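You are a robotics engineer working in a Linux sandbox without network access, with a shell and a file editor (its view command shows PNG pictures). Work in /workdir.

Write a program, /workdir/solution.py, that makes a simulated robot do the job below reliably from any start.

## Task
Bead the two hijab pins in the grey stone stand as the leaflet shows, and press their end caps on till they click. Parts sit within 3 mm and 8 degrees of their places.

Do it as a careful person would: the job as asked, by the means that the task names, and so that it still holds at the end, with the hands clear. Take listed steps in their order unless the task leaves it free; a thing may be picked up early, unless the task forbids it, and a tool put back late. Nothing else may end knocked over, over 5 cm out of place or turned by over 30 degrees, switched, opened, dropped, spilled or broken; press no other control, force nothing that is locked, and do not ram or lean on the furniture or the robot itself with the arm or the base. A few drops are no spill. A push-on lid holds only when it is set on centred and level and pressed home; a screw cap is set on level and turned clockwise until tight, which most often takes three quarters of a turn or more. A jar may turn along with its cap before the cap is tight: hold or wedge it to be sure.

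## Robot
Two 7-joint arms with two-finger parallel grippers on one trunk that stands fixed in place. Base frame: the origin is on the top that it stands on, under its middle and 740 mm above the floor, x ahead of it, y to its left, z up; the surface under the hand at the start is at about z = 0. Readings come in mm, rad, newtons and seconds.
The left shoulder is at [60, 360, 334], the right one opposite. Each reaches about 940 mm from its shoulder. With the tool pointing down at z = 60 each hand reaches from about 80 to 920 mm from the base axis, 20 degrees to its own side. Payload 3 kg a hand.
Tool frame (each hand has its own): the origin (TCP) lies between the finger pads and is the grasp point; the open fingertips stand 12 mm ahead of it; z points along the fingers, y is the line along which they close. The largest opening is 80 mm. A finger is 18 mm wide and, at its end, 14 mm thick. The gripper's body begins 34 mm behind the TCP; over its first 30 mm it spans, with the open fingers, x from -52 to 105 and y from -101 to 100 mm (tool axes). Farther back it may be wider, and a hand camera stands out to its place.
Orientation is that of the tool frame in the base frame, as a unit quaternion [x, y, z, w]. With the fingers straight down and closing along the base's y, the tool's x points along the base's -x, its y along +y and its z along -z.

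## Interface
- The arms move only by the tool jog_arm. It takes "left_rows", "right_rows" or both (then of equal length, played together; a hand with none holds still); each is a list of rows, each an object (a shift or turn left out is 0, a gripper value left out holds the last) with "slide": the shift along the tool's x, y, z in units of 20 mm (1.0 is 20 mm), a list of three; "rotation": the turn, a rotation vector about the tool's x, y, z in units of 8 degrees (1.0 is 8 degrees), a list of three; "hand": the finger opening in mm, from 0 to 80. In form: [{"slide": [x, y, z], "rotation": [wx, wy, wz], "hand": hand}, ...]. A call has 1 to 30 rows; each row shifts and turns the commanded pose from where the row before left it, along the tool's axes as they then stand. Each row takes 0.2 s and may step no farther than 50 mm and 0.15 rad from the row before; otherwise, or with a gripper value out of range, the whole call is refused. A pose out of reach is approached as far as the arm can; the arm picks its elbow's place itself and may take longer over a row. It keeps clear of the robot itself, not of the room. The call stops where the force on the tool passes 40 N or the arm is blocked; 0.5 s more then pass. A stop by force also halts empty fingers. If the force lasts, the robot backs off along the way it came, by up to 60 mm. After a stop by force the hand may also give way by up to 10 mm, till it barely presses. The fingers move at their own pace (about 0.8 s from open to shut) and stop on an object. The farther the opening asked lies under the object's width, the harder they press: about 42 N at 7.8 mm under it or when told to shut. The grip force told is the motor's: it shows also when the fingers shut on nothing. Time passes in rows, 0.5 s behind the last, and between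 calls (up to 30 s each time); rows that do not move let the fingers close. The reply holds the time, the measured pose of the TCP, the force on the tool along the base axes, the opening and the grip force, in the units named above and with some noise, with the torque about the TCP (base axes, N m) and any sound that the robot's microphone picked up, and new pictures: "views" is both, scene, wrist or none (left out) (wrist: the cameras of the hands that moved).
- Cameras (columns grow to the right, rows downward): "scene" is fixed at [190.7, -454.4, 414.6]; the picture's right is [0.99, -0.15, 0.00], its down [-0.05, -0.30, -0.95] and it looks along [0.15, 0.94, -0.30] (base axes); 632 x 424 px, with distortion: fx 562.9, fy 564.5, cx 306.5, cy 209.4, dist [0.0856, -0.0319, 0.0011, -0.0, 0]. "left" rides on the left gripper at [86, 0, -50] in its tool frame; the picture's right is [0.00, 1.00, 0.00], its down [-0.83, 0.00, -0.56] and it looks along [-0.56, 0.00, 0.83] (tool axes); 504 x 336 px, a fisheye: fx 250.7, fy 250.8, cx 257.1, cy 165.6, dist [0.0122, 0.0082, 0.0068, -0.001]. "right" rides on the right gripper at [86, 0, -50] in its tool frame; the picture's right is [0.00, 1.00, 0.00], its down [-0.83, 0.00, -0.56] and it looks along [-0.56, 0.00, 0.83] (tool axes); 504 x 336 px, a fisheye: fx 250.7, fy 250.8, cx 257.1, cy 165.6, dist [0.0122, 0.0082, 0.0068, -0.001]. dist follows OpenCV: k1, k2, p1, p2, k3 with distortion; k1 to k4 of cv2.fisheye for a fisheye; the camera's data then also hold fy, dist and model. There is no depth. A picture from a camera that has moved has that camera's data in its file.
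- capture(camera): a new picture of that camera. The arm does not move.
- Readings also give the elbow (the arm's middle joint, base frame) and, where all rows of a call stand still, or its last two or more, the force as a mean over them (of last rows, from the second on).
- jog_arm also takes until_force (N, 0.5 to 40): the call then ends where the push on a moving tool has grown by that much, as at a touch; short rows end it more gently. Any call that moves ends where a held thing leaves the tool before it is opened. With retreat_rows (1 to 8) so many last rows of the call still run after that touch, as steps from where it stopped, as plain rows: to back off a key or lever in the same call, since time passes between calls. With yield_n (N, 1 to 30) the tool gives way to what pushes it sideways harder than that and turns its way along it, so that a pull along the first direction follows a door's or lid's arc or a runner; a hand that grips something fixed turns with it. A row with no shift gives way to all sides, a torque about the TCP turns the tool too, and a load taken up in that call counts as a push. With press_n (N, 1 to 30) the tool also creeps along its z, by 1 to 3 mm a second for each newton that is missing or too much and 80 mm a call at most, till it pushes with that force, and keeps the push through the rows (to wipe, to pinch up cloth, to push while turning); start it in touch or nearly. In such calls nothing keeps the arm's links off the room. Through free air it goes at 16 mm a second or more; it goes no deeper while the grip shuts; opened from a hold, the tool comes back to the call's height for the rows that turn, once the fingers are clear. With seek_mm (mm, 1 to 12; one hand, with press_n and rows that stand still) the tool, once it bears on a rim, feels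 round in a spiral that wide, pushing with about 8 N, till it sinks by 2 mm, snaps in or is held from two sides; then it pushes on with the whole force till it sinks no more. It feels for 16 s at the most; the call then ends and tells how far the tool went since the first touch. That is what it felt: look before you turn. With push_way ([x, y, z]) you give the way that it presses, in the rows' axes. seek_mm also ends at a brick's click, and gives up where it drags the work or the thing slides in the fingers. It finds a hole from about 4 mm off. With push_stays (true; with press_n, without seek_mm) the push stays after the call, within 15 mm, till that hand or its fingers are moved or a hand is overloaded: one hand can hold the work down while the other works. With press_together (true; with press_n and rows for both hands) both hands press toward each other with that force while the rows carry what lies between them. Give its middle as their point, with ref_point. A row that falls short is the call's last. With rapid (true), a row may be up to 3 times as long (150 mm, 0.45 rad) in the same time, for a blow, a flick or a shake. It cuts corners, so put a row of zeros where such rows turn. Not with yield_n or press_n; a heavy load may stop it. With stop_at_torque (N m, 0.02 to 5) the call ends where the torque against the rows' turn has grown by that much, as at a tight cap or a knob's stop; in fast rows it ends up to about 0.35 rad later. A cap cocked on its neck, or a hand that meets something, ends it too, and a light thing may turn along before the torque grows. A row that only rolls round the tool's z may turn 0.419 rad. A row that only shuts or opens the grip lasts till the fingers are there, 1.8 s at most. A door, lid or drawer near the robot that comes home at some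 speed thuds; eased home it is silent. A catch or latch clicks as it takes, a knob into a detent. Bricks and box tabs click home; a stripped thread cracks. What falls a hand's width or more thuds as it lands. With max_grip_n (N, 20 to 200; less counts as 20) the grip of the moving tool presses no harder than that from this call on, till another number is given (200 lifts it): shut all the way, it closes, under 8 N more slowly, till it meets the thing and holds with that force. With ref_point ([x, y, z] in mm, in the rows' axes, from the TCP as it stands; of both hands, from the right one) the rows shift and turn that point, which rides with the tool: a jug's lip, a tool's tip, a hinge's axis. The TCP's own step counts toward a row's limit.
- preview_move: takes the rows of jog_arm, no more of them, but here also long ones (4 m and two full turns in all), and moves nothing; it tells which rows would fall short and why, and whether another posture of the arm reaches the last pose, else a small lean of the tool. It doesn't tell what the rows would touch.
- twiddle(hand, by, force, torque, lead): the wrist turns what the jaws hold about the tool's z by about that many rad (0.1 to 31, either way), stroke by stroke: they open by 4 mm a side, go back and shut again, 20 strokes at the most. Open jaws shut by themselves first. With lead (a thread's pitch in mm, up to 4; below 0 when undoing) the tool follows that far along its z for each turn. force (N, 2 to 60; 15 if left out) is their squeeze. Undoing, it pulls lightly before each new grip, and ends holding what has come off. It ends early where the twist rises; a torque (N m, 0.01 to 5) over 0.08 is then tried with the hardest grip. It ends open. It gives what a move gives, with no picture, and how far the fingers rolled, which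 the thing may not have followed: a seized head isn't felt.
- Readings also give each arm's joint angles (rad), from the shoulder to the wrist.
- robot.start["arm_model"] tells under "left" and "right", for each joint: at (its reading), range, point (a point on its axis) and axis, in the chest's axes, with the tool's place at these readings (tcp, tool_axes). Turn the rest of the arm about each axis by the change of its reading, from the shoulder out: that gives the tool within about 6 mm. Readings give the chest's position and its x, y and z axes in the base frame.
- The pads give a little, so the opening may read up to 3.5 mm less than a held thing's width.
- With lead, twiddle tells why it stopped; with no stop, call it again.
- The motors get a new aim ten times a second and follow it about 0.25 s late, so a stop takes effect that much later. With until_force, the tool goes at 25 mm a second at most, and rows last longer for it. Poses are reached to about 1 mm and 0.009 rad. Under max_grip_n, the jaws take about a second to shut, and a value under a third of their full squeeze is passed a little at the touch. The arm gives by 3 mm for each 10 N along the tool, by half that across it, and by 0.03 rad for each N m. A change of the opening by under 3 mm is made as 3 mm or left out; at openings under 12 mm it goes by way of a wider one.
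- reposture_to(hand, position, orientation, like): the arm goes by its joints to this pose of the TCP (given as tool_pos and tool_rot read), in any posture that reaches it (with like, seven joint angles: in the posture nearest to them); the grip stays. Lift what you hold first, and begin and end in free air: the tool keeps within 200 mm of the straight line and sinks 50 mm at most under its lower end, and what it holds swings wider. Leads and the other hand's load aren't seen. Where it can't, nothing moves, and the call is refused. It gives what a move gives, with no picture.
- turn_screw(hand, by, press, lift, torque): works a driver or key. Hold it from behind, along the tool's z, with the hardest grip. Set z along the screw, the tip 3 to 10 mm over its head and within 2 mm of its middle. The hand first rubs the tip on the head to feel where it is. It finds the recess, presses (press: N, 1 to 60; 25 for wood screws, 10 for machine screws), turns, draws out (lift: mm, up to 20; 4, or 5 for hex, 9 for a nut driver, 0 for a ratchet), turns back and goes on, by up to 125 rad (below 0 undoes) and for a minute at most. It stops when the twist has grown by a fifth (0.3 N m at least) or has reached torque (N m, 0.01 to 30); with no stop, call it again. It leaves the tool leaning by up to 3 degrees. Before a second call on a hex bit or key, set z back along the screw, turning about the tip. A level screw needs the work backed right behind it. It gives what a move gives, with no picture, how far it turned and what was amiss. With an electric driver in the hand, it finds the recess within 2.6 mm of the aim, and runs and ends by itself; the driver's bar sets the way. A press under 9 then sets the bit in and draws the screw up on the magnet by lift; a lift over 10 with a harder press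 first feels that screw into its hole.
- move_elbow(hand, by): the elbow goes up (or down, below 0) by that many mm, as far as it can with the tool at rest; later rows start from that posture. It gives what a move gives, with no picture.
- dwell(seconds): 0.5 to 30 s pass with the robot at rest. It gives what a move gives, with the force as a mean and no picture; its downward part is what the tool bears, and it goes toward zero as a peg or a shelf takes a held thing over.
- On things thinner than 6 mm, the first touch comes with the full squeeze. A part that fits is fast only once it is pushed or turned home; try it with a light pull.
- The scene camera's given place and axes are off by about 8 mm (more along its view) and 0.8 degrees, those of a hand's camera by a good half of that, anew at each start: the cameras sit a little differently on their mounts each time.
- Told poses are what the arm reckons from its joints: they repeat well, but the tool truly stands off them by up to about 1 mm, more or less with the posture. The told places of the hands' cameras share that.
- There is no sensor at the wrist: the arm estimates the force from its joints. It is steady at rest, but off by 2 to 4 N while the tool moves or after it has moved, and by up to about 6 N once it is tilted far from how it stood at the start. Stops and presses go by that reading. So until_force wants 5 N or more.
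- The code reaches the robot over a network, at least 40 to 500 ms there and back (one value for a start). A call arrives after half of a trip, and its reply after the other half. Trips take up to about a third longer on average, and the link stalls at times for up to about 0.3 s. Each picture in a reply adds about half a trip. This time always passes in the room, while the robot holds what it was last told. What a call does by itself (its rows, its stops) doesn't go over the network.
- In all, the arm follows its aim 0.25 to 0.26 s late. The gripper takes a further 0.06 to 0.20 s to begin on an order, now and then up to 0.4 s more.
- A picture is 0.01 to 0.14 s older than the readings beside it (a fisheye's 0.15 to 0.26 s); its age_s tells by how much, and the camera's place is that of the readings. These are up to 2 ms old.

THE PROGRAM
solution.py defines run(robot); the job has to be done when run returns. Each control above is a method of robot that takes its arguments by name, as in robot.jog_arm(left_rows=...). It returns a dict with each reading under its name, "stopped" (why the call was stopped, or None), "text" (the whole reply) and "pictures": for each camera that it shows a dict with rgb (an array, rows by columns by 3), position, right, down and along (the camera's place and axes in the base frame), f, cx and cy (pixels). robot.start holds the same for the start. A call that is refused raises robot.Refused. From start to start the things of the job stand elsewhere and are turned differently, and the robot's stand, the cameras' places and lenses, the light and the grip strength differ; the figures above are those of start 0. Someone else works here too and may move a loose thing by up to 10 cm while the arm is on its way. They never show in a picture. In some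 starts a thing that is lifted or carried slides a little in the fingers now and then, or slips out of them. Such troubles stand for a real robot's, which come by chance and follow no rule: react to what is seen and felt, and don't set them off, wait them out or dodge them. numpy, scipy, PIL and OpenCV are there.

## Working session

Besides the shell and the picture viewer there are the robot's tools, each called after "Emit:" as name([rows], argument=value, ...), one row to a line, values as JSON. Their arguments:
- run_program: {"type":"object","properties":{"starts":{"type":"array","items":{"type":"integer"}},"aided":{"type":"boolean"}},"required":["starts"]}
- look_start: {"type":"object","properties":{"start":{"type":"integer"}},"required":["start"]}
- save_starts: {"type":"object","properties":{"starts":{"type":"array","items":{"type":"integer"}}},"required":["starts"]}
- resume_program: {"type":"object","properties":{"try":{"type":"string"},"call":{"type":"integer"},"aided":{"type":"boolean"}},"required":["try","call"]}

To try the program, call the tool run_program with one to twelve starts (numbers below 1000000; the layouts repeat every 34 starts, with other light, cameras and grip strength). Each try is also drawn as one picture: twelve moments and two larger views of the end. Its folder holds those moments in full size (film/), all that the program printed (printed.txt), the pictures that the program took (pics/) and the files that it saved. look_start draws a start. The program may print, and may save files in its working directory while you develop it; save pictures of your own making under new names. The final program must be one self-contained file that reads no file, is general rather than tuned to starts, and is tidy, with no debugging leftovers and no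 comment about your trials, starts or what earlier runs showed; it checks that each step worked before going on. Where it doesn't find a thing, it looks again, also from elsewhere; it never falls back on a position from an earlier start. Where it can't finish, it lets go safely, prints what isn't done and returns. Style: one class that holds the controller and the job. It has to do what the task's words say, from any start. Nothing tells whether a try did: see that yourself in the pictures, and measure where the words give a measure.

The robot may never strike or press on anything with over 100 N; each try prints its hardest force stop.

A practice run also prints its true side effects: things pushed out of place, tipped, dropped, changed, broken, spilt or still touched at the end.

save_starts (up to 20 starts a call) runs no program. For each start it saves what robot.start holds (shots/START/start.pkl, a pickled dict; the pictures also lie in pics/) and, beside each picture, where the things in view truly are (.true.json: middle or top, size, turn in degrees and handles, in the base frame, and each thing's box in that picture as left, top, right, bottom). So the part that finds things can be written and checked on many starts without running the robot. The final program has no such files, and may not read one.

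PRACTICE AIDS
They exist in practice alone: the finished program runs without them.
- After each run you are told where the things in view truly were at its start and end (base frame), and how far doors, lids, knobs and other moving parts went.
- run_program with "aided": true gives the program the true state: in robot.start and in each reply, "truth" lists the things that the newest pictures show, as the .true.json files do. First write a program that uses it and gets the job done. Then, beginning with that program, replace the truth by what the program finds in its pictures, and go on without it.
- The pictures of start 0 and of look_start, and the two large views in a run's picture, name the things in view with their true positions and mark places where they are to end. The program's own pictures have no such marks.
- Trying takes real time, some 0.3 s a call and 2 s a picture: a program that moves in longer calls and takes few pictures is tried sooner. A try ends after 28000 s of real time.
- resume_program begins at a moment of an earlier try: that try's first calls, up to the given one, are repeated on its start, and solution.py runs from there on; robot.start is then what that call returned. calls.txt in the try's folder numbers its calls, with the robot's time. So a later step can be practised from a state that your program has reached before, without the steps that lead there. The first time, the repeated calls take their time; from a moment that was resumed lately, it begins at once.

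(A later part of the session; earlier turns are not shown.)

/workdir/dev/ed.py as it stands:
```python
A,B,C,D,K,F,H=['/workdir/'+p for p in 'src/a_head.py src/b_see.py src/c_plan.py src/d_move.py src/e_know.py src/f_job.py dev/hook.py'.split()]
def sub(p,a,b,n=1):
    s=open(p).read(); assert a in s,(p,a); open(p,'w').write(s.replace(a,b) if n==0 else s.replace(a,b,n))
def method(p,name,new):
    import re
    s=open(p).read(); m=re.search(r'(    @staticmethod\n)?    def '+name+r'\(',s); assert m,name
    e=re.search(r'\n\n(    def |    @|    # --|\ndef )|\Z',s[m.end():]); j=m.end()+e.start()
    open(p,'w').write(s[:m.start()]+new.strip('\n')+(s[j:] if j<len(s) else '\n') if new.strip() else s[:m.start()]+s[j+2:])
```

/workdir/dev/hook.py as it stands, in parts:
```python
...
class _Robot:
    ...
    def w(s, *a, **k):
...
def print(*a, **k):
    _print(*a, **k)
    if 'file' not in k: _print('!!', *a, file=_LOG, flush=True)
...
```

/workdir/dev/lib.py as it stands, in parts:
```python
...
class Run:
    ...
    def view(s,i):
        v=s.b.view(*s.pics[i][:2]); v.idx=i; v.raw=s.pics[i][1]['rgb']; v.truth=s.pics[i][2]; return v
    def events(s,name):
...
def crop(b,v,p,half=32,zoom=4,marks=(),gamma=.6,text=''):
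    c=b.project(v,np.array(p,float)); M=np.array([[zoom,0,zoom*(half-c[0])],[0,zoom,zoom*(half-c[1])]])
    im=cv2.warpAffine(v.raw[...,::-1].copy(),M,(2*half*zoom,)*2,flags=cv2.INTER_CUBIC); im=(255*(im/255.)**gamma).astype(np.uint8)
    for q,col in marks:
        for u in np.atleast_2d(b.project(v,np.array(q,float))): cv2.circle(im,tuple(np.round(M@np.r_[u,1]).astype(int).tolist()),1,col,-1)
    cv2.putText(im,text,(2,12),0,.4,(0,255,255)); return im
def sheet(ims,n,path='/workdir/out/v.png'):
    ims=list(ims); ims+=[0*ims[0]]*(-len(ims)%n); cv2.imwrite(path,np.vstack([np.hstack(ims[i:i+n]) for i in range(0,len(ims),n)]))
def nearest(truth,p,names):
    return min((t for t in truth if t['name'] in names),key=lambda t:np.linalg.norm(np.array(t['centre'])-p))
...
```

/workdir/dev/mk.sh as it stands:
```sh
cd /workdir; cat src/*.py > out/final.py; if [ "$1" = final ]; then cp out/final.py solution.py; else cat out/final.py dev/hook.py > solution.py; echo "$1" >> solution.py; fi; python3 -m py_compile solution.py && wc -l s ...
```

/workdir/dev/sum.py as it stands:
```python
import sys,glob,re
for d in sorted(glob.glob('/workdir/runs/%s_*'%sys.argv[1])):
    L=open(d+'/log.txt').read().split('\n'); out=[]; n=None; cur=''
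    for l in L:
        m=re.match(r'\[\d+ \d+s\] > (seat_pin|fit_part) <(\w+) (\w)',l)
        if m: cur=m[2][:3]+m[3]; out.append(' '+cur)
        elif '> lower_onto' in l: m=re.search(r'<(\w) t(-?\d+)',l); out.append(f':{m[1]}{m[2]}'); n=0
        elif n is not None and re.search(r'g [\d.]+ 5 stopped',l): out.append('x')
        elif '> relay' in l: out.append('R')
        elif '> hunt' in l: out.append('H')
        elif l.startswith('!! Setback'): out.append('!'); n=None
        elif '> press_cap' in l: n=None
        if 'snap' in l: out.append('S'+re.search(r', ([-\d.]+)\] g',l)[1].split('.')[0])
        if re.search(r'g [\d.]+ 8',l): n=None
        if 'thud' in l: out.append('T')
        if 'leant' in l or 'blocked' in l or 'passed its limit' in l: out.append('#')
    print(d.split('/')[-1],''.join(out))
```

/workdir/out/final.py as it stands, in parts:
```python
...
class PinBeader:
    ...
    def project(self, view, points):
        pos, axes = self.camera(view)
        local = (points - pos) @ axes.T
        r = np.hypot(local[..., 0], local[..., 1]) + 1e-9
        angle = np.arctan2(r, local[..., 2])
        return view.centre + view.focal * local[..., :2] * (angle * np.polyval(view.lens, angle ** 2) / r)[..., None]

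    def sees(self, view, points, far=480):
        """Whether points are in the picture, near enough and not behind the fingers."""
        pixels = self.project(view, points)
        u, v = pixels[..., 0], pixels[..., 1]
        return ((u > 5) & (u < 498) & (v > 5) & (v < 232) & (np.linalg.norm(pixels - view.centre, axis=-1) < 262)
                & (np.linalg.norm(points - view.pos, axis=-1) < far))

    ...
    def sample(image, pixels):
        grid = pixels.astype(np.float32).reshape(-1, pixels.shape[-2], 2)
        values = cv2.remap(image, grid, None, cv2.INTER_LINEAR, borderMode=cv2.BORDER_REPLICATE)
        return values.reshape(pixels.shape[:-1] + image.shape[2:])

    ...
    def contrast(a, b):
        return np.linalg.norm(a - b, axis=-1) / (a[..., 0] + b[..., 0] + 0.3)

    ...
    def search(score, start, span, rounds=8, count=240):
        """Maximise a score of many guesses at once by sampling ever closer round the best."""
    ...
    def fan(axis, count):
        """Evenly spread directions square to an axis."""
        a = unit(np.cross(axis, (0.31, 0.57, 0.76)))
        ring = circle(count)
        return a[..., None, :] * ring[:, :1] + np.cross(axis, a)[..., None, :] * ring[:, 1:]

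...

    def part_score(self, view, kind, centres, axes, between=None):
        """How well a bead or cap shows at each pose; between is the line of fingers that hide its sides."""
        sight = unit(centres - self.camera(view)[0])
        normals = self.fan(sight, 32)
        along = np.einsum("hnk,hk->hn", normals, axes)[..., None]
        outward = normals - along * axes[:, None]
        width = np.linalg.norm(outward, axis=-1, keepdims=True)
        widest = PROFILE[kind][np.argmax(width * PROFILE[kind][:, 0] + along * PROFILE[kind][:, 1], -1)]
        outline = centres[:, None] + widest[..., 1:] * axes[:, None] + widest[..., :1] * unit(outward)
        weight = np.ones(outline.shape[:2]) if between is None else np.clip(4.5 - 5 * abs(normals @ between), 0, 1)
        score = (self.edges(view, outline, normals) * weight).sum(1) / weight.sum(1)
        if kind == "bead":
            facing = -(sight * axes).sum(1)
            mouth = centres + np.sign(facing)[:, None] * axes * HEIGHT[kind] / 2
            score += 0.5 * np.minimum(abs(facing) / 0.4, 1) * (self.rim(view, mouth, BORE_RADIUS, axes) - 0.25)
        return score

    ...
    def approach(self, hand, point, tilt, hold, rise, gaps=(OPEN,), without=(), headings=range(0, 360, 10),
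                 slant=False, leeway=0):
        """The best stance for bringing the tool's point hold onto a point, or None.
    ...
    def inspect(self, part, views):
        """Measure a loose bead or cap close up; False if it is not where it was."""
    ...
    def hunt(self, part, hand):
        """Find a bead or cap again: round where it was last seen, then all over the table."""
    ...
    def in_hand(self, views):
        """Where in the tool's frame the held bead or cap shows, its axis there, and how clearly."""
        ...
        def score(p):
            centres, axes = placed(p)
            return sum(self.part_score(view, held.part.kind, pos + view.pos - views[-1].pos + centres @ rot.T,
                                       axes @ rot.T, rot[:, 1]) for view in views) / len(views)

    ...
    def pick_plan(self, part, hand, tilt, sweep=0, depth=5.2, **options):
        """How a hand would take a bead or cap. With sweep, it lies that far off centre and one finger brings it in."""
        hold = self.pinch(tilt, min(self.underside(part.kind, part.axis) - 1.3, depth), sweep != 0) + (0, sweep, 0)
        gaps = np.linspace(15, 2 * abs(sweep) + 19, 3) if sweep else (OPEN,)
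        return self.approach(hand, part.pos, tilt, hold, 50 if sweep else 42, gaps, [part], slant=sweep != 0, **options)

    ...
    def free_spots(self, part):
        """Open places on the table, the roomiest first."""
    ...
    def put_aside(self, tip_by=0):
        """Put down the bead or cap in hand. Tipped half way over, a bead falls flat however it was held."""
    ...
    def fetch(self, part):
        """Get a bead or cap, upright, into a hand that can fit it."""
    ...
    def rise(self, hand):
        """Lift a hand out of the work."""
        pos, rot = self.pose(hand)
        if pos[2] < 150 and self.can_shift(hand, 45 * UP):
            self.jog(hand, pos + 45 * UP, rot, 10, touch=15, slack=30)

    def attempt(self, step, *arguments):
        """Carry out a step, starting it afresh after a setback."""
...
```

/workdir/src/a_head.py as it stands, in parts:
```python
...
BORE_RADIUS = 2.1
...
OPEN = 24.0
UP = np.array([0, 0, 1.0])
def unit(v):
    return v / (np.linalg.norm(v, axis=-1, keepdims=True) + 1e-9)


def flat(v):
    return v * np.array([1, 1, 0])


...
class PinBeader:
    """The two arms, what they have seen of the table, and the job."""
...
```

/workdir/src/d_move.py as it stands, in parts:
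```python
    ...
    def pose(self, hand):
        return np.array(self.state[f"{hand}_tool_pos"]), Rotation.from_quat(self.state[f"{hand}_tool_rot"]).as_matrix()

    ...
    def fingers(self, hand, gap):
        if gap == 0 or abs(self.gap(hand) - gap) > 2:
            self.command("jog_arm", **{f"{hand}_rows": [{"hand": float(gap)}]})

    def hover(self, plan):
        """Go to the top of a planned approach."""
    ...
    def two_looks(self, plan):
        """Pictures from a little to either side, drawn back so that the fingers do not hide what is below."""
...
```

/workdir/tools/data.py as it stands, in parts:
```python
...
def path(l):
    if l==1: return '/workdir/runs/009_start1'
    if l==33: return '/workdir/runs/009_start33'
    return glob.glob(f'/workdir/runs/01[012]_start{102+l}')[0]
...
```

```bash
cd /workdir; sed -i "s/elif '> press_cap' in l: n=None/elif '> press_cap' in l: n=None\n        elif 'REFUSED' in l: out.append('f')/" dev/sum.py; python3 dev/sum.py 025 | cut -c1-230; for s in 6 22; do sed -n '/fit_part <silver cap/,$p' runs/025_start$s/log.txt | sed -n '/inspect/p;/measure_seat/,/shows/p' | cut -c1-230; done
```

```text
025_start0  golp:l45x silp:l35x greb:l35xx blub:l35 whib:l35 pinb:l35 redb:l35 blabR:l35 whib:l35 golc:l35S9 silc:l35S9
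025_start11  golp:r25x silp:r25xxx greb:l25 blubff:l15 whib:l25 pinb:r25 redb:l35 blab:l25 whib:l25 golcHR:l25S9 silcH:l25xS8
025_start13  golp:r25x silp:r25x greb:r25 blub:l35 whib:l25 pinbR:r25 redb:l35 blab:l35xx whibR:l35 golcR:l35S9 silcH:l35xS11
025_start22  golp:r15 silp:l35x greb:r25 blub:l35 whib:l35 pinb:l35 redb:l35 blab:l35 whib:l35 golcRff:l35xxxS10 silcHHH:l35
025_start26  golp:r25x silp! silp! silp! silp! silp! silp! silp! silp! silp!
025_start31  golp:r35x silp:r25 grebR:r25 blub:r25 whib:r25 pinb:r25 redb:r25 blabR:r25 whib:r25 golc:l45S11 silc:l35xxxxS9
025_start33  golp:r35x silp:r25xx greb:r35 blub:r25 whibRHRHRHRHR! whibHRHRHRHRHR! whibHRHRHRHRHR! whibHRHRHRHRHR! whibHRHRHRHRHR! whibHRHRHRHRHR! whibHRHRHRHRHR! whibHRHRHRHRHR! whibHRHRHRHRHR!
025_start6  golp:r25x silp:l45x greb:l35 blub:l45 whib:l35 pinb:l45 redb:l35 blab:l45 whib:l35 golc:l35xS12 silc:l45xx
025_start8  golpf:r45 silp:r35x greb:l45 blub:r35 whib:r25 pinb! pinbH:r35 redb:r35 blab:r35 whib:r35 golc:l45xS7 silc:l45xS9
025_start9  golp:r25x silp:r15x greb:r45 blub:r25 whib:r45 pinb:r25 redb:r35 blabH:r25 whib:r35 golc:r35xxS11 silc:r25S12
[373]   inspect <silver cap [396.2 473.6   7. ] > -> True  TRUE [396.0, 476.0, 7.0] tilt 0
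[386]   measure_seat stand -> [208.35 445.49  52.  ] 
[386]   find_tip <silver pin [209.1 445.5  52. ] > -> ([208.36 444.96  99.  ] 0.53)  TRUE [208.0, 446.0, 52.0] tilt 0
[386]   in_hand (<v> <v>) -> ([-2.54  0.62 11.  ] [ 0.7  -0.   -0.71] 0.29)  was [-6.21  0.    7.36] [ 0.7  -0.   -0.71] world [236.71 446.54 135.1 ] [ 0. -0.  1.] TRUE [240.0, 450.0, 135.0] tilt 0
[386 476s] > lower_onto <l t45 h230 c0.3 p[209. 446.  98.] y0> [-7.46  0.64 15.98] [208.35 445.22  99.  ] 1.40 7
    .387 jog l [213.3 449.2 144.6] F [0.0, 1.0, 0.8] g 11.9 
    .388 jog l [212.5 449.2 118.6] F [0.2, 0.5, 1.5] g 11.9 7
    .389 jog l [212.3 449.3 115.2] F [-0.4, -0.2, 2.8] g 11.9 5 stopped in row 4 (left hand): the force on the tool changed by as much as was asked; the commanded pose now li
    .390 jog l [212.3 449.5 119.7] F [-1.1, 0.2, -0.4] g 11.9 
    .391 jog l [211.5 448.5 119.4] F [-0.9, -0.3, -0.4] g 11.9 
    .392 jog l [212.8 448.  118.5] F [-0.5, -0.5, -0.2] g 11.9 7
    .393 jog l [211.9 448.6 118.1] F [0.0, -0.3, -1.1] g 11.9 
    .394 jog l [212.1 448.9 115.1] F [-1.0, 0.5, 2.5] g 11.9 5 stopped in row 4 (left hand): the force on the tool changed by as much as was asked; the commanded pose now li
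    .395 jog l [211.7 448.3 119.4] F [-1.2, 1.4, -0.4] g 11.9 
    .396 jog l [213.7 450.4 119.3] F [-2.0, 1.3, 0.2] g 11.9 
    .397 jog l [213.6 450.3 119.2] F [-2.1, 1.3, 0.2] g 11.9 7
    .398 jog l [213.6 450.4 108.1] F [0.4, -0.1, -0.3] g 11.9 5
[398 489s] > press_cap left
    .399 jog l [214.1 451.2 107.2] F [-1.3, 0.9, 9.5] g 11.9 
    .400 jog l [214.4 451.3 106.2] F [-0.7, 1.8, 13.2] g 11.9 
    .401 jog l [215.4 452.1 105.3] F [0.6, 2.5, 19.0] g 11.9 
    .402 jog l [216.  453.5  99. ] F [3.2, 6.7, 19.3] g 11.7 
    .403 jog l [216.4 454.7  96. ] F [3.7, 5.8, 27.8] g 11.9 
    .404 jog l [216.5 455.2  96.6] F [-0.8, -0.2, 1.3] g 23.8 
    .405 jog l [212.9 450.  136.6] F [-0.8, 0.2, -0.3] g 23.8 
[407]   shows <silver cap [209.1 445.5  99. ] > -> True 
[460]   inspect <silver cap [389.7 459.    7. ] > -> False  TRUE [390.0, 461.0, 7.0] tilt 0
[476]   inspect <silver cap [389.2 459.6   7. ] > -> False  TRUE [390.0, 461.0, 7.0] tilt 0
[492]   inspect <silver cap [389.5 458.9   7. ] > -> False  TRUE [390.0, 461.0, 7.0] tilt 0
[508]   inspect <silver cap [389.  459.8   7. ] > -> True  TRUE [390.0, 461.0, 7.0] tilt 0
[521]   measure_seat stand -> [239.66 415.68  52.  ] 
[521]   find_tip <silver pin [241.  415.8  52. ] > -> ([239.94 416.4   99.  ] 0.57)  TRUE [241.0, 417.0, 52.0] tilt 0
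[521]   in_hand (<v> <v>) -> ([ 0.28  0.86 12.31] [ 0.57 -0.   -0.82] 0.30)  was [-6.    0.    7.88] [ 0.57 -0.   -0.82] world [264.74 411.24 134.7 ] [0.01 0.   1.  ] TRUE [271.0, 417.0, 135.0] tilt 1
[521 705s] > lower_onto <l t35 h230 c1.0 p[241. 416.  98.] y0> [-3.72  0.87 18.06] [239.8  416.04  99.  ] 1.40 7
    .522 jog l [245.9 421.3 144.6] F [-1.5, 0.5, 2.2] g 11.8 
    .523 jog l [244.5 421.1 118.5] F [0.2, -2.1, 2.5] g 11.8 7
    .524 jog l [244.5 421.2 118.6] F [0.2, -2.0, 2.6] g 11.8 
    .525 jog l [245.6 421.1 118.5] F [-0.7, 0.0, 1.7] g 11.8 
    .526 jog l [245.6 421.2 118.5] F [-0.5, -0.1, 1.7] g 11.8 
    .527 jog l [245.6 421.1 118.5] F [-0.5, 0.0, 1.8] g 11.8 
    .528 jog l [244.7 420.5 118.5] F [-0.6, -1.4, 2.0] g 11.8 
    .529 jog l [244.6 420.4 109.2] F [-0.9, -0.6, 2.9] g 11.8 5
[529 714s] > press_cap left
    .530 jog l [245.7 422.  107.2] F [-2.3, -0.2, 7.4] g 11.8 
    .531 jog l [245.6 422.1 106.6] F [-0.7, -1.2, 14.7] g 11.8 
    .532 jog l [246.2 423.1 105.1] F [-0.3, 0.4, 19.4] g 11.8 
    .533 jog l [247.  423.4 103.4] F [2.2, 2.8, 23.3] g 11.8 
    .534 jog l [248.  424.5 101.4] F [3.9, 2.8, 28.1] g 11.5 
    .535 jog l [248.8 425.  102.3] F [-0.5, 0.3, 2.0] g 23.5 
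    .536 jog l [244.5 420.5 136.8] F [-2.2, -0.4, 1.1] g 23.5 
[538]   shows <silver cap [241.  415.8  99. ] > -> True 
```

```bash
cd /workdir; cat > /tmp/a.py <<'E'
import sys; sys.path.insert(0,'dev')
from lib import *
ims=[]
for name in ('025_start6','025_start22','025_start31','025_start13'):
    r=Run(name); b=r.b
    for call,a,res,truth in r.events('in_hand'):
        if b.held.part.colour!='silver': continue
        p,R=b.pose(b.held.hand); c=p+R@res[0]; c0=p+R@b.held.pos
        for v in a[0]:
            o=v.pos-a[0][-1].pos
            ims.append(crop(b,v,c0+o,32,3,[(c+o,(0,255,0)),(c0+o,(0,0,255))],text=f'{name[-2:]} {b.held.tilt} {res[2]:.2f}'))
    row=[]
    for call,a,res,truth in r.events('inspect'):
        if a[0].colour=='silver':
            t=nearest(truth,a[0].pos,('end cap',))['centre']; row=[crop(b,v,t,32,3,[(t,(0,0,255))],text=str(res)) for v in a[1]]
    ims+=row
    ims.append(crop(b,a[0].views[0],t,16,6) if a[0].views else 0*ims[0])
sheet(ims,5)
E
OMP_NUM_THREADS=1 python3 /tmp/a.py
```

```text
(no output)
```

View /workdir/out/v.png

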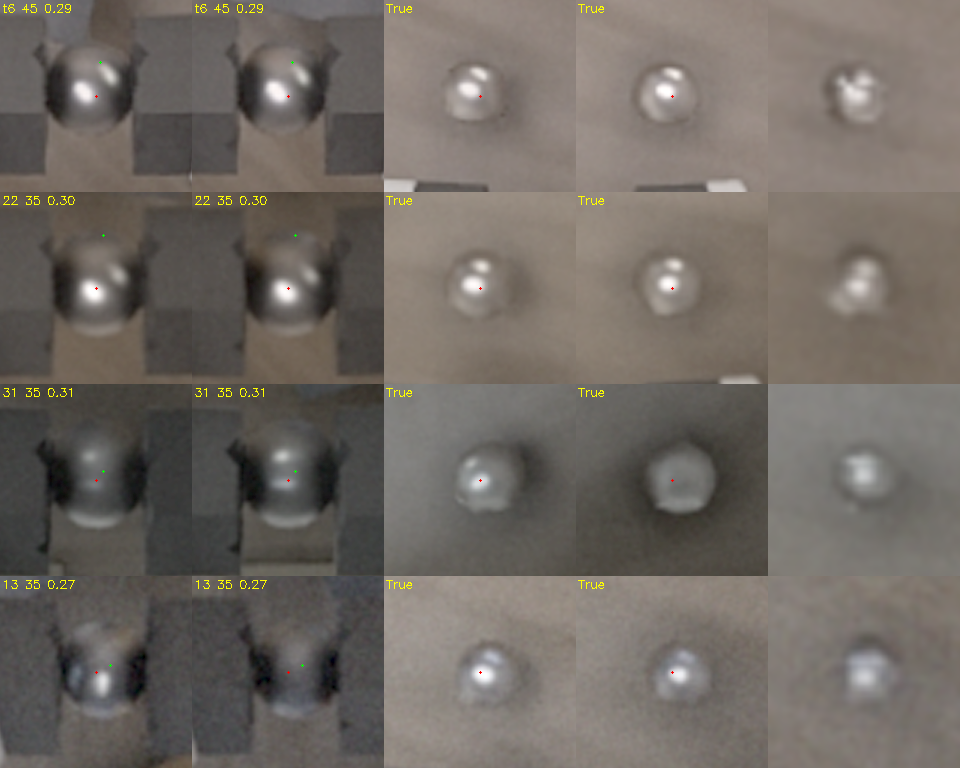

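```bash
cd /workdir; cat > dev/ds.py <<'E'
import sys,os,copy; sys.path.insert(0,'/workdir/dev')
from lib import *
def small(b,v,p,h=56):
    c=np.round(b.project(v,np.array(p,float))).astype(int); M=np.array([[1,0,h-c[0]],[0,1,h-c[1]]],float); w=copy.copy(v)
    f=lambda im:cv2.warpAffine(im,M,(2*h,2*h),borderMode=cv2.BORDER_REPLICATE)
    w.img,w.raw,w.rgb,w.truth,w.centre=f(v.img),f(v.raw),None,None,v.centre+h-c; w.ok=bool(b.sees(v,np.array(p,float))); return w
def build(name):
    r=Run(name); b=r.b; out=[]
    for kind in ('in_hand','inspect','shows'):
      for call,a,res,truth in r.events(kind):
        if not truth: continue
        e=SimpleNamespace(kind=kind,run=name,call=call,mount=b.mount,state=b.state,held=b.held,board=b.board,res=res)
        if kind=='in_hand':
            p,R=b.pose(b.held.hand); c=p+R@b.held.pos; e.part=b.held.part; e.views=[small(b,v,c+v.pos-a[0][-1].pos) for v in a[0]]
        else:
            e.part=a[0]; c=a[0].pos; e.views=[small(b,v,c) for v in a[1]]; e.part.views=[small(b,v,c) for v in a[0].views[:4]] if kind=='inspect' else []
        try: t=nearest(truth,c,('bead','end cap') if e.part.kind!='pin' else ('hijab pin',))
        except ValueError: continue
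        e.t=t; e.true=np.array(t['centre']); e.there=np.linalg.norm((e.true-c)[:2 if e.part.kind=='pin' else 3])<6; out.append(e)
    return out
def load(kind,pat='*'):
    E=[]
    for d in sorted(glob.glob('/workdir/runs/%s/log.pkl'%pat)):
        name=d.split('/')[-2]; f=f'/workdir/out/ds/{name}.pkl'
        if int(name[:3])<22: continue
        if not os.path.exists(f): pickle.dump(build(name),open(f,'wb'))
        E+=[e for e in pickle.load(open(f,'rb')) if e.kind==kind]
    return E
def setup(b,e): b.mount,b.state,b.held,b.board=e.mount,e.state,e.held,e.board; b.sees=lambda v,p,far=0:np.array(v.ok)
E
mkdir -p out/ds; cat > /tmp/a.py <<'E'
import sys; sys.path.insert(0,'dev')
from ds import *
E=[e for e in load('in_hand') if e.there]; I=[e for e in load('inspect') if e.there and e.t['tilt']<5]
b=PinBeader(SimpleNamespace(start={}))
def mk(mode):
    def edges(view,points,normals):
        px=b.project(view,points); ac=unit(b.project(view,points+.3*normals)-px); al=ac[...,::-1]*(1,-1)
        n=b.contrast(b.sample(view.img,px+ac),b.sample(view.img,px-ac))
        if mode==0: return np.sqrt(n)
        t=b.contrast(b.sample(view.img,px+al),b.sample(view.img,px-al))
        if mode==1: return np.sqrt(n)-np.sqrt(t)
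        if mode==2: return np.sqrt(n)*np.maximum(n*n-t*t,0)/(n*n+t*t+1e-6)
        if mode==3: return n**.25*np.maximum(n*n-3*t*t,0)/(n*n+t*t+2e-4)
        if mode==4: return n**.33*(n*n/(n*n+t*t+1e-4))**4
    return edges
for mode in range(5):
    b.edges=mk(mode); R={}
    for e in E:
        setup(b,e); c,ax,s=b.in_hand(e.views); p,rot=b.pose(e.held.hand); R.setdefault(('h',e.part.colour),[]).append(((p+rot@c-e.true)@unit(flat(rot[:,0])),s))
    for e in I:
        if e.part.colour not in('silver','gold','white','black'): continue
        setup(b,e); c,s=b.search(lambda p:sum(b.part_score(v,e.part.kind,p,UP+0*p) for v in e.views)/2,e.true+(2,-2,0),(6,6,0)); R.setdefault(('t',e.part.colour),[]).append((np.linalg.norm(c-e.true),s))
    print(mode,' '.join(f'{k[0]}{k[1][:3]} {np.sqrt(np.mean(np.array(v)[:,0]**2)):.1f}/{abs(np.array(v)[:,0]).max():.1f}' for k,v in sorted(R.items())))
E
OMP_NUM_THREADS=1 python3 /tmp/a.py
```

```text
0 hbla 1.1/1.7 hblu 1.0/2.2 hgol 0.8/1.8 hgre 0.7/1.4 hpin 1.0/2.2 hred 1.0/2.4 hsil 2.6/8.4 hwhi 0.8/2.6 tbla 1.1/1.9 tgol 1.2/2.3 tsil 1.6/3.6 twhi 1.1/2.1
1 hbla 1.0/2.2 hblu 1.0/2.3 hgol 1.0/2.0 hgre 0.7/1.5 hpin 1.0/2.2 hred 1.1/2.6 hsil 1.2/2.9 hwhi 0.9/2.5 tbla 1.1/1.8 tgol 1.2/2.2 tsil 1.3/2.6 twhi 1.1/2.0
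2 hbla 1.0/2.2 hblu 1.0/2.3 hgol 0.9/1.9 hgre 0.7/1.4 hpin 1.0/2.2 hred 1.0/2.5 hsil 0.9/1.9 hwhi 0.9/2.6 tbla 1.1/1.8 tgol 1.2/2.3 tsil 1.5/3.6 twhi 1.1/2.1
3 hbla 1.0/2.2 hblu 1.0/2.2 hgol 1.0/2.1 hgre 0.7/1.4 hpin 1.0/2.3 hred 1.1/2.6 hsil 1.0/2.3 hwhi 0.9/2.5 tbla 1.1/1.8 tgol 1.2/2.2 tsil 1.3/2.5 twhi 1.1/2.0
4 hbla 1.0/2.2 hblu 1.0/2.3 hgol 1.0/2.0 hgre 0.7/1.4 hpin 1.0/2.2 hred 1.1/2.6 hsil 1.2/2.2 hwhi 0.8/2.6 tbla 1.0/1.8 tgol 1.2/2.2 tsil 1.3/2.5 twhi 1.1/2.0
```

```bash
cd /workdir; grep -v '^    \.' runs/025_start33/log.txt | sed -n '/fit_part <white/,$p' | cut -c1-170 | head -24; grep -B14 -A6 Setback runs/025_start8/log.txt | cut -c1-170 | grep -v rep; grep -h "inspect.*False" runs/025_start{0,6,8,9,11,13,22,31}/log.txt | cut -c1-150
```

```text
[180 283s] > fit_part <white bead [430.7 115.2   5. ] >
[180 283s] > pick <white bead [430.7 115.2   5. ] > <r t35 h260 c1.1 p[431. 115.   5.] y0>
[180 283s] > tune right
[180 283s] > hover <r t35 h260 c1.1 p[431. 115.   5.] y0>
[189]   inspect <white bead [431.3 116.3   7.6] [-0.14  0.98  0.16]> -> True  TRUE [432.0, 118.0, 7.0] tilt 90
[189 295s] > relay <white bead [431.3 116.3   7.6] [-0.14  0.98  0.16]> (<r t35 h100 c0.8 p[181. 259.  87.] y0> <r t25 h100 c1.2 p[181. 259.  87.] y0> <r t45 h100 c1.2 p[
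[189 295s] > pick <white bead [431.3 116.3   7.6] [-0.14  0.98  0.16]> <r t45 h270 c1.2 p[431. 116.   8.] y0>
[189 295s] > tune right
[189 295s] > hover <r t45 h270 c1.2 p[431. 116.   8.] y0>
[196]   inspect <white bead [431.3 116.3   7.6] [-0.14  0.98  0.16]> -> False  TRUE [432.0, 118.0, 7.0] tilt 90
[196 304s] > hunt <white bead None [-0.14  0.98  0.16]> right
[196 304s] > hover <r t30 h240 c0.1 p[431. 116.   0.] y0>
[199 308s] > hover <r t15 h195 c0.1 p[431. 116.   0.] y0>
[202 312s] > hover <r t40 h150 c0.2 p[431. 116.   0.] y0>
[205 316s] > pick <white bead [431.2 115.1   5. ] > <r t35 h270 c1.2 p[431. 115.   5.] y0>
[205 316s] > tune right
[205 316s] > hover <r t35 h270 c1.2 p[431. 115.   5.] y0>
[213]   inspect <white bead [431.5 116.6   7.7] [-0.2   0.92  0.33]> -> True  TRUE [432.0, 118.0, 7.0] tilt 90
[213 329s] > relay <white bead [431.5 116.6   7.7] [-0.2   0.92  0.33]> (<r t35 h100 c0.8 p[181. 259.  87.] y0> <r t25 h100 c1.2 p[181. 259.  87.] y0> <r t45 h100 c1.2 p[
[213 329s] > pick <white bead [431.5 116.6   7.7] [-0.2   0.92  0.33]> <r t45 h270 c1.0 p[431. 117.   8.] y0>
[213 329s] > tune right
[213 329s] > hover <r t45 h270 c1.0 p[431. 117.   8.] y0>
[220]   inspect <white bead [431.5 116.6   7.7] [-0.2   0.92  0.33]> -> False  TRUE [432.0, 118.0, 7.0] tilt 90
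[220 338s] > hunt <white bead None [-0.2   0.92  0.33]> right
    .256 jog r [509.2 170.6  63.6] F [1.5, -2.0, -1.0] g 24.0 
    .259 jog r [531.3 208.   63.4] F [1.7, -0.3, -1.8] g 24.0 
[261]   inspect <pink bead [536.7 180.2  10. ] > -> True  TRUE [538.0, 181.0, 10.0] tilt 0
[261 344s] > grasp <pink bead [536.7 180.2  10. ] > <r t35 h330 c0.8 p[539. 179.  10.] y0> [536.74 180.18  10.  ]
    .262 jog r [535.8 181.2  63.3] F [1.9, -0.2, -0.6] g 24.0 
    .263 jog r [537.  180.7  36.6] F [1.2, -0.3, -2.6] g 24.0 
    .264 jog r [536.5 180.2  34.1] F [1.4, 0.4, -2.2] g 24.0 
    .265 jog r [535.7 180.8  35.3] F [1.1, -0.9, -2.5] g 24.0 
    .266 jog r [536.  180.   21.3] F [0.9, -0.7, -2.0] g 24.0 7
    .267 jog r [535.9 180.1  21.4] F [0.8, -0.7, -2.0] g 0.0 
    .268 jog r [535.9 180.   21.3] F [0.8, -0.8, -2.0] g 24.0 
    .269 jog r [536.3 179.6  50.8] F [1.2, -0.2, -1.7] g 24.0 
!! Setback: the fingers did not close rightly on the pink bead.
    .270 jog r [536.  180.5  96.6] F [1.3, 0.0, -1.9] g 24.0 15
[270 355s] > fit_part <pink bead [536.7 180.2  10. ] >
[270 355s] > pick <pink bead [536.7 180.2  10. ] > <r t35 h0 c0.8 p[537. 180.  10.] y0>
[270 355s] > tune right
[270 355s] > hover <r t35 h0 c0.8 p[537. 180.  10.] y0>
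[277]   inspect <pink bead [536.7 180.2  10. ] > -> False  TRUE [542.0, 122.0, 5.0] tilt 0
[297]   inspect <black bead [263.6 195.4   5. ] > -> False  TRUE [304.0, 238.0, 5.0] tilt 0
[479]   inspect <silver cap [375.7 483.2   7. ] > -> False  TRUE [374.0, 483.0, 7.0] tilt 0
[484]   inspect <silver cap [368.8 452.5   7. ] > -> False  TRUE [368.0, 449.0, 7.0] tilt 0
[460]   inspect <silver cap [389.7 459.    7. ] > -> False  TRUE [390.0, 461.0, 7.0] tilt 0
[476]   inspect <silver cap [389.2 459.6   7. ] > -> False  TRUE [390.0, 461.0, 7.0] tilt 0
[492]   inspect <silver cap [389.5 458.9   7. ] > -> False  TRUE [390.0, 461.0, 7.0] tilt 0
```

```bash
cd /workdir; cat > /tmp/e.py <<'E'
import sys; sys.path.insert(0,'/workdir/dev')
from ed import *
method(B,'edges','''
    def edges(self, view, points, normals, strict=False):
        """How clearly the picture changes across each point of an outline; strict discounts glints that cross it."""
        pixels = self.project(view, points)
        step = unit(self.project(view, points + 0.3 * normals) - pixels)
        across = self.contrast(self.sample(view.img, pixels + step), self.sample(view.img, pixels - step))
        if not strict:
            return np.sqrt(across)
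        step = step[..., ::-1] * (1, -1)
        along = self.contrast(self.sample(view.img, pixels + step), self.sample(view.img, pixels - step))
        return across ** 0.25 * np.maximum(across ** 2 - 3 * along ** 2, 0) / (across ** 2 + along ** 2 + 2e-4)
''')
method(B,'rim','''
    def rim(self, view, centres, radius, axes=UP, strict=False):
        normals = self.fan(axes, 24)
        return self.edges(view, centres[:, None] + radius * normals, normals, strict).mean(1)
''')
sub(B,'def part_score(self, view, kind, centres, axes, between=None):','def part_score(self, view, kind, centres, axes, between=None, strict=False):')
sub(B,'self.edges(view, outline, normals) * weight','self.edges(view, outline, normals, strict) * weight')
sub(B,'(self.rim(view, mouth, BORE_RADIUS, axes) - 0.25)','(self.rim(view, mouth, BORE_RADIUS, axes, strict) - 0.25)')
sub(K,'axes @ rot.T, rot[:, 1]) for view','axes @ rot.T, rot[:, 1], True) for view')
E
python3 /tmp/e.py
cat > dev/drop.py <<'E'
_rng=np.random.default_rng(int(abs(np.random.default_rng().integers(1e6))))
def _work(s):
    s.attempt(s.survey)
    for part in s.parts[:1:-1]+s.parts[-2:]:
      try:
        if part.pos is None or part.axis[2]<.9: 
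            if part.kind=='bead' or part.pos is None: continue
            continue
        s.fetch(part); h=s.held.hand
        spots=s.free_spots(part)[:25]; spot=spots[_rng.integers(len(spots))]; z=_rng.choice([25,55,55,90,130]) 
        plan=s.approach(h,spot+z*UP,_rng.choice([-15,0,s.held.tilt,45]),s.held.pos,1,without=[part])
        if not plan: s.put_aside(); continue
        s.hover(plan); s.held=None; s.fingers(h,OPEN); part.pos=None; part.last_seen=spot; s.rise(h)
        try: s.hunt(part,h)
        except Setback: pass
        known=[p.pos for p in s.parts if p.pos is not None and p is not part]
        T=[t for t in s.robot.truth if t['name'].endswith(part.kind) and min(np.linalg.norm(t['centre']-k) for k in known)>7]
        print('DROP',part.name,z,spot[:2],'found',part.pos,'true',[(t['centre'],t['tilt']) for t in T],file=_LOG)
        if part.pos is None and len(T)==1: part.pos=np.array(T[0]['centre']); part.views=[]
        if part.pos is None: continue
        H=np.arange(0,360,10)
        for tilt in (35,_rng.choice([-20,0,15,45])):
            plan=s.pick_plan(part,h,tilt,headings=H)
            if plan: s.hover(plan); s.inspect(part,s.two_looks(plan)); H=H[abs((H-plan.heading+180)%360-180)>50]
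      except Setback as e: print('skip',e,file=_LOG)
PinBeader.work=_work
E
sh dev/mk.sh "$(cat dev/drop.py)"
```

```text
1541 solution.py
```

Emit:
run_program(starts=[1,15,16,20,24,27], aided=true)

```text
start 1: the program ran to its end; ended at 685 s after 475 calls; force stops 0; side effects: none; picture: runs/026_start1/film.png
truly, at the start (base frame, mm): pin stand middle [269.0, 246.0, 26.0], turned -44.0 degrees; hijab pin middle [260.0, 94.0, 55.0], turned -106.0 degrees; bead middle [476.0, 132.0, 10.0], turned 148.0 degrees; bead middle [410.0, 35.0, 5.0], turned -61.0 degrees; bead middle [517.0, 171.0, 5.0], turned -91.0 degrees; bead middle [351.0, 354.0, 5.0], turned -161.0 degrees; hijab pin middle [307.0, 81.0, 50.0], turned -106.0 degrees; bead middle [387.0, 206.0, 10.0], turned 41.0 degrees; bead middle [475.0, 386.0, 5.0], turned -154.0 degrees; bead middle [467.0, 30.0, 5.0], turned -5.0 degrees; end cap middle [341.0, 436.0, 7.0], turned -93.0 degrees; end cap middle [400.0, 451.0, 7.0], turned 136.0 degrees; leaflet middle [639.0, 299.0, 133.0], turned -90.0 degrees; long divider middle [494.0, -195.0, 35.0], turned -90.0 degrees; rolled hijab middle [387.0, -50.0, 46.0], turned -115.0 degrees; long divider middle [459.0, -195.0, 35.0], turned -90.0 degrees
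truly, at the end (base frame, mm): pin stand middle [269.0, 246.0, 26.0], turned -44.0 degrees; hijab pin middle [260.0, 94.0, 55.0], turned -106.0 degrees; bead middle [245.0, 329.0, 7.0], turned -113.0 degrees; bead middle [312.0, 379.0, 7.0], turned 60.0 degrees; bead middle [514.0, 523.0, 7.0], turned 79.0 degrees; bead middle [400.0, 410.0, 5.0], turned -148.0 degrees; hijab pin middle [307.0, 81.0, 50.0], turned -106.0 degrees; bead middle [219.0, 463.0, 7.0], turned 22.0 degrees; bead middle [533.0, 315.0, 7.0], turned -117.0 degrees; bead middle [377.0, 445.0, 5.0], turned -164.0 degrees; end cap middle [309.0, 413.0, 6.0], turned 21.0 degrees; end cap middle [460.0, 441.0, 7.0], turned -108.0 degrees; rolled hijab middle [307.0, -130.0, 46.0], turned -23.0 degrees; rolled hijab middle [387.0, -130.0, 46.0], turned 44.0 degrees; rolled hijab middle [227.0, -130.0, 46.0], turned -90.0 degrees; rolled hijab middle [307.0, -50.0, 46.0], turned 178.0 degrees
Not done: gold pin (gold pin), silver pin (silver pin), green bead (gold pin), blue bead (silver pin), white bead (gold pin), pink bead (silver pin), red bead (gold pin), black bead (silver pin), white bead (gold pin), gold cap (gold pin), silver cap (silver pin)
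cpu 71

start 15: the program ran to its end; ended at 715 s after 518 calls; force stops 0; side effects: none; picture: runs/026_start15/film.png
truly, at the start (base frame, mm): pin stand middle [365.0, 78.0, 26.0], turned -178.0 degrees; hijab pin middle [186.0, 233.0, 55.0], turned -90.0 degrees; bead middle [379.0, 424.0, 5.0], turned 139.0 degrees; bead middle [401.0, 372.0, 5.0], turned 99.0 degrees; bead middle [392.0, 304.0, 5.0], turned 89.0 degrees; bead middle [524.0, 447.0, 5.0], turned 42.0 degrees; hijab pin middle [234.0, 233.0, 50.0], turned -90.0 degrees; bead middle [563.0, 272.0, 5.0], turned 47.0 degrees; bead middle [287.0, 268.0, 5.0], turned 120.0 degrees; bead middle [339.0, 186.0, 5.0], turned -112.0 degrees; end cap middle [373.0, 480.0, 7.0], turned 160.0 degrees; end cap middle [322.0, 358.0, 7.0], turned 131.0 degrees; rolled hijab middle [437.0, 0.0, 46.0], turned -115.0 degrees; rolled hijab middle [437.0, -80.0, 46.0], turned 44.0 degrees; leaflet middle [689.0, 278.0, 133.0], turned -91.0 degrees; rolled hijab middle [357.0, 0.0, 46.0], turned 178.0 degrees
truly, at the end (base frame, mm): pin stand middle [365.0, 78.0, 26.0], turned -178.0 degrees; hijab pin middle [186.0, 233.0, 55.0], turned -90.0 degrees; bead middle [440.0, 153.0, 5.0], turned 41.0 degrees; bead middle [269.0, 188.0, 7.0], turned 131.0 degrees; bead middle [341.0, 409.0, 5.0], turned -114.0 degrees; bead middle [350.0, 276.0, 5.0], turned -8.0 degrees; hijab pin middle [234.0, 233.0, 50.0], turned -90.0 degrees; bead middle [362.0, 291.0, 5.0], turned 167.0 degrees; bead middle [519.0, 123.0, 7.0], turned 61.0 degrees; bead middle [369.0, 251.0, 7.0], turned -148.0 degrees; end cap middle [215.0, 345.0, 6.0], turned 73.0 degrees; end cap middle [370.0, 351.0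, 7.0], turned 112.0 degrees; rolled hijab middle [357.0, -80.0, 46.0], turned -23.0 degrees; rolled hijab middle [277.0, -80.0, 46.0], turned -90.0 degrees; rolled hijab middle [437.0, -80.0, 46.0], turned 44.0 degrees; bamboo organiser middle [336.0, -270.0, 32.0], turned -90.0 degrees
Not done: gold pin (gold pin), silver pin (silver pin), green bead (gold pin), blue bead (silver pin), white bead (gold pin), pink bead (silver pin), red bead (gold pin), black bead (silver pin), white bead (gold pin), gold cap (gold pin), silver cap (silver pin)
cpu 78

start 16: the program ran to its end; ended at 746 s after 551 calls; force stops 0; side effects: none; picture: runs/026_start16/film.png
truly, at the start (base frame, mm): pin stand middle [268.0, 277.0, 26.0], turned 139.0 degrees; hijab pin middle [216.0, 154.0, 55.0], turned -79.0 degrees; bead middle [359.0, 128.0, 5.0], turned 13.0 degrees; bead middle [494.0, 205.0, 10.0], turned 13.0 degrees; bead middle [299.0, 457.0, 5.0], turned -96.0 degrees; bead middle [566.0, 335.0, 5.0], turned -80.0 degrees; hijab pin middle [263.0, 163.0, 50.0], turned -79.0 degrees; bead middle [496.0, 70.0, 5.0], turned 171.0 degrees; bead middle [544.0, 212.0, 10.0], turned -84.0 degrees; bead middle [536.0, 131.0, 5.0], turned -88.0 degrees; end cap middle [202.0, 360.0, 7.0], turned -175.0 degrees; end cap middle [420.0, 465.0, 7.0], turned -29.0 degrees; leaflet middle [696.0, 250.0, 133.0], turned -91.0 degrees; rolled hijab middle [437.0, 0.0, 46.0], turned -115.0 degrees; rolled hijab middle [437.0, -80.0, 46.0], turned 44.0 degrees; rolled hijab middle [357.0, 0.0, 46.0], turned 178.0 degrees
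truly, at the end (base frame, mm): pin stand middle [268.0, 277.0, 26.0], turned 139.0 degrees; hijab pin middle [216.0, 154.0, 55.0], turned -79.0 degrees; bead middle [298.0, 389.0, 7.0], turned 83.0 degrees; bead middle [267.0, 406.0, 5.0], turned -53.0 degrees; bead middle [262.0, 447.0, 7.0], turned 49.0 degrees; bead middle [441.0, 89.0, 7.0], turned 112.0 degrees; hijab pin middle [263.0, 163.0, 50.0], turned -79.0 degrees; bead middle [389.0, 164.0, 5.0], turned -98.0 degrees; bead middle [502.0, 442.0, 5.0], turned 76.0 degrees; bead middle [416.0, 257.0, 7.0], turned 7.0 degrees; end cap middle [372.0, 355.0, 6.0], turned -100.0 degrees; end cap middle [305.0, 499.0, 7.0], turned 24.0 degrees; rolled hijab middle [357.0, -80.0, 46.0], turned -23.0 degrees; rolled hijab middle [277.0, -80.0, 46.0], turned -90.0 degrees; rolled hijab middle [437.0, -80.0, 46.0], turned 44.0 degrees; bamboo organiser middle [336.0, -270.0, 32.0], turned -90.0 degrees
Not done: gold pin (gold pin), silver pin (silver pin), green bead (gold pin), blue bead (silver pin), white bead (gold pin), pink bead (silver pin), red bead (gold pin), black bead (silver pin), white bead (gold pin), gold cap (gold pin), silver cap (silver pin)
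cpu 77

start 20: the program ran to its end; ended at 781 s after 577 calls; force stops 0; side effects: none; picture: runs/026_start20/film.png
truly, at the start (base frame, mm): pin stand middle [280.0, 381.0, 26.0], turned -101.0 degrees; hijab pin middle [285.0, 146.0, 55.0], turned -66.0 degrees; bead middle [409.0, 425.0, 10.0], turned -169.0 degrees; bead middle [477.0, 382.0, 10.0], turned -12.0 degrees; bead middle [428.0, 163.0, 5.0], turned 86.0 degrees; bead middle [502.0, 122.0, 5.0], turned -120.0 degrees; hijab pin middle [329.0, 165.0, 50.0], turned -66.0 degrees; bead middle [350.0, 391.0, 5.0], turned -175.0 degrees; bead middle [491.0, 178.0, 5.0], turned 64.0 degrees; bead middle [358.0, 293.0, 5.0], turned -116.0 degrees; end cap middle [370.0, 536.0, 7.0], turned 146.0 degrees; end cap middle [509.0, 515.0, 7.0], turned 8.0 degrees; rolled hijab middle [437.0, 0.0, 46.0], turned -115.0 degrees; rolled hijab middle [437.0, -80.0, 46.0], turned 44.0 degrees; rolled hijab middle [357.0, 0.0, 46.0], turned 178.0 degrees; long divider middle [509.0, -145.0, 35.0], turned -90.0 degrees
truly, at the end (base frame, mm): pin stand middle [280.0, 381.0, 26.0], turned -101.0 degrees; hijab pin middle [285.0, 146.0, 55.0], turned -66.0 degrees; bead middle [496.0, 190.0, 7.0], turned -45.0 degrees; bead middle [490.0, 80.0, 5.0], turned 36.0 degrees; bead middle [430.0, 110.0, 5.0], turned 154.0 degrees; bead middle [427.0, 175.0, 7.0], turned 64.0 degrees; hijab pin middle [329.0, 165.0, 50.0], turned -66.0 degrees; bead middle [338.0, 235.0, 5.0], turned 147.0 degrees; bead middle [401.0, 156.0, 5.0], turned 49.0 degrees; bead middle [220.0, 230.0, 5.0], turned -156.0 degrees; end cap middle [370.0, 260.0, 7.0], turned -143.0 degrees; end cap middle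 [297.0, 309.0, 6.0], turned -58.0 degrees; rolled hijab middle [357.0, -80.0, 46.0], turned -23.0 degrees; rolled hijab middle [277.0, -80.0, 46.0], turned -90.0 degrees; rolled hijab middle [437.0, -80.0, 46.0], turned 44.0 degrees; bamboo organiser middle [336.0, -270.0, 32.0], turned -90.0 degrees
Not done: gold pin (gold pin), silver pin (silver pin), green bead (gold pin), blue bead (silver pin), white bead (gold pin), pink bead (silver pin), red bead (gold pin), black bead (silver pin), white bead (gold pin), gold cap (gold pin), silver cap (silver pin)
cpu 87

start 24: the program ran to its end; ended at 730 s after 581 calls; force stops 0; side effects: none; picture: runs/026_start24/film.png
truly, at the start (base frame, mm): pin stand middle [311.0, 283.0, 26.0], turned 8.0 degrees; hijab pin middle [314.0, 201.0, 55.0], turned -92.0 degrees; bead middle [353.0, 119.0, 5.0], turned 75.0 degrees; bead middle [571.0, 320.0, 5.0], turned -170.0 degrees; bead middle [424.0, 475.0, 5.0], turned -128.0 degrees; bead middle [365.0, 486.0, 5.0], turned -63.0 degrees; hijab pin middle [362.0, 200.0, 50.0], turned -92.0 degrees; bead middle [327.0, 449.0, 5.0], turned 155.0 degrees; bead middle [478.0, 117.0, 5.0], turned 63.0 degrees; bead middle [241.0, 141.0, 5.0], turned 66.0 degrees; end cap middle [248.0, 492.0, 7.0], turned -107.0 degrees; end cap middle [259.0, 403.0, 7.0], turned -124.0 degrees; rolled hijab middle [437.0, 0.0, 46.0], turned -115.0 degrees; rolled hijab middle [437.0, -80.0, 46.0], turned 44.0 degrees; long divider middle [544.0, -145.0, 35.0], turned -90.0 degrees; long divider middle [509.0, -145.0, 35.0], turned -90.0 degrees
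truly, at the end (base frame, mm): pin stand middle [311.0, 283.0, 26.0], turned 8.0 degrees; hijab pin middle [314.0, 201.0, 55.0], turned -92.0 degrees; bead middle [429.0, 454.0, 5.0], turned 105.0 degrees; bead middle [575.0, 388.0, 5.0], turned -176.0 degrees; bead middle [483.0, 93.0, 7.0], turned -126.0 degrees; bead middle [287.0, 346.0, 7.0], turned -136.0 degrees; hijab pin middle [362.0, 200.0, 50.0], turned -92.0 degrees; bead middle [400.0, 380.0, 5.0], turned 145.0 degrees; bead middle [250.0, 395.0, 7.0], turned 65.0 degrees; bead middle [400.0, 110.0, 5.0], turned 117.0 degrees; end cap middle [306.0, 121.0, 6.0], turned -137.0 degrees; end cap middle [216.0, 151.0, 6.0], turned -124.0 degrees; rolled hijab middle [357.0, -80.0, 46.0], turned -23.0 degrees; rolled hijab middle [277.0, -80.0, 46.0], turned -90.0 degrees; rolled hijab middle [437.0, -80.0, 46.0], turned 44.0 degrees; bamboo organiser middle [336.0, -270.0, 32.0], turned -90.0 degrees
Not done: gold pin (gold pin), silver pin (silver pin), green bead (gold pin), blue bead (silver pin), white bead (gold pin), pink bead (silver pin), red bead (gold pin), black bead (silver pin), white bead (gold pin), gold cap (gold pin), silver cap (silver pin)
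cpu 83

start 27: the program ran to its end; ended at 759 s after 552 calls; force stops 0; side effects: none; picture: runs/026_start27/film.png
truly, at the start (base frame, mm): pin stand middle [263.0, 320.0, 26.0], turned -152.0 degrees; hijab pin middle [242.0, 183.0, 55.0], turned -72.0 degrees; bead middle [489.0, 394.0, 10.0], turned 172.0 degrees; bead middle [510.0, 256.0, 5.0], turned 172.0 degrees; bead middle [509.0, 333.0, 5.0], turned 35.0 degrees; bead middle [463.0, 144.0, 5.0], turned -124.0 degrees; hijab pin middle [287.0, 198.0, 50.0], turned -72.0 degrees; bead middle [510.0, 120.0, 5.0], turned -38.0 degrees; bead middle [333.0, 395.0, 5.0], turned -103.0 degrees; bead middle [285.0, 92.0, 5.0], turned -60.0 degrees; end cap middle [294.0, 444.0, 7.0], turned -135.0 degrees; end cap middle [440.0, 511.0, 7.0], turned -62.0 degrees; rolled hijab middle [387.0, 0.0, 46.0], turned -115.0 degrees; rolled hijab middle [387.0, -80.0, 46.0], turned 44.0 degrees; rolled hijab middle [307.0, 0.0, 46.0], turned 178.0 degrees; long divider middle [494.0, -145.0, 35.0], turned -90.0 degrees
truly, at the end (base frame, mm): pin stand middle [263.0, 320.0, 26.0], turned -152.0 degrees; hijab pin middle [242.0, 183.0, 55.0], turned -72.0 degrees; bead middle [510.0, 153.0, 7.0], turned -38.0 degrees; bead middle [460.0, 189.0, 10.0], turned 156.0 degrees; hijab pin middle [287.0, 198.0, 50.0], turned -72.0 degrees; bead middle [278.0, 474.0, 5.0], turned 156.0 degrees; bead middle [501.0, 67.0, 5.0], turned 10.0 degrees; bead middle [384.0, 30.0, 5.0], turned -104.0 degrees; end cap middle [473.0, 455.0, 6.0], turned -18.0 degrees; end cap middle [305.0, 97.0, 6.0], turned -106.0 degrees; rolled hijab middle [307.0, -80.0, 46.0], turned -23.0 degrees; rolled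 hijab middle [387.0, -80.0, 46.0], turned 44.0 degrees; rolled hijab middle [227.0, -80.0, 46.0], turned -90.0 degrees; long divider middle [459.0, -145.0, 35.0], turned -90.0 degrees; bamboo organiser middle [286.0, -270.0, 32.0], turned -90.0 degrees; rolled hijab middle [307.0, 0.0, 46.0], turned 178.0 degrees
Not done: gold pin (gold pin), silver pin (silver pin), green bead (gold pin), blue bead (silver pin), white bead (gold pin), pink bead (silver pin), red bead (gold pin), black bead (silver pin), white bead (gold pin), gold cap (gold pin), silver cap (silver pin)
cpu 83
```

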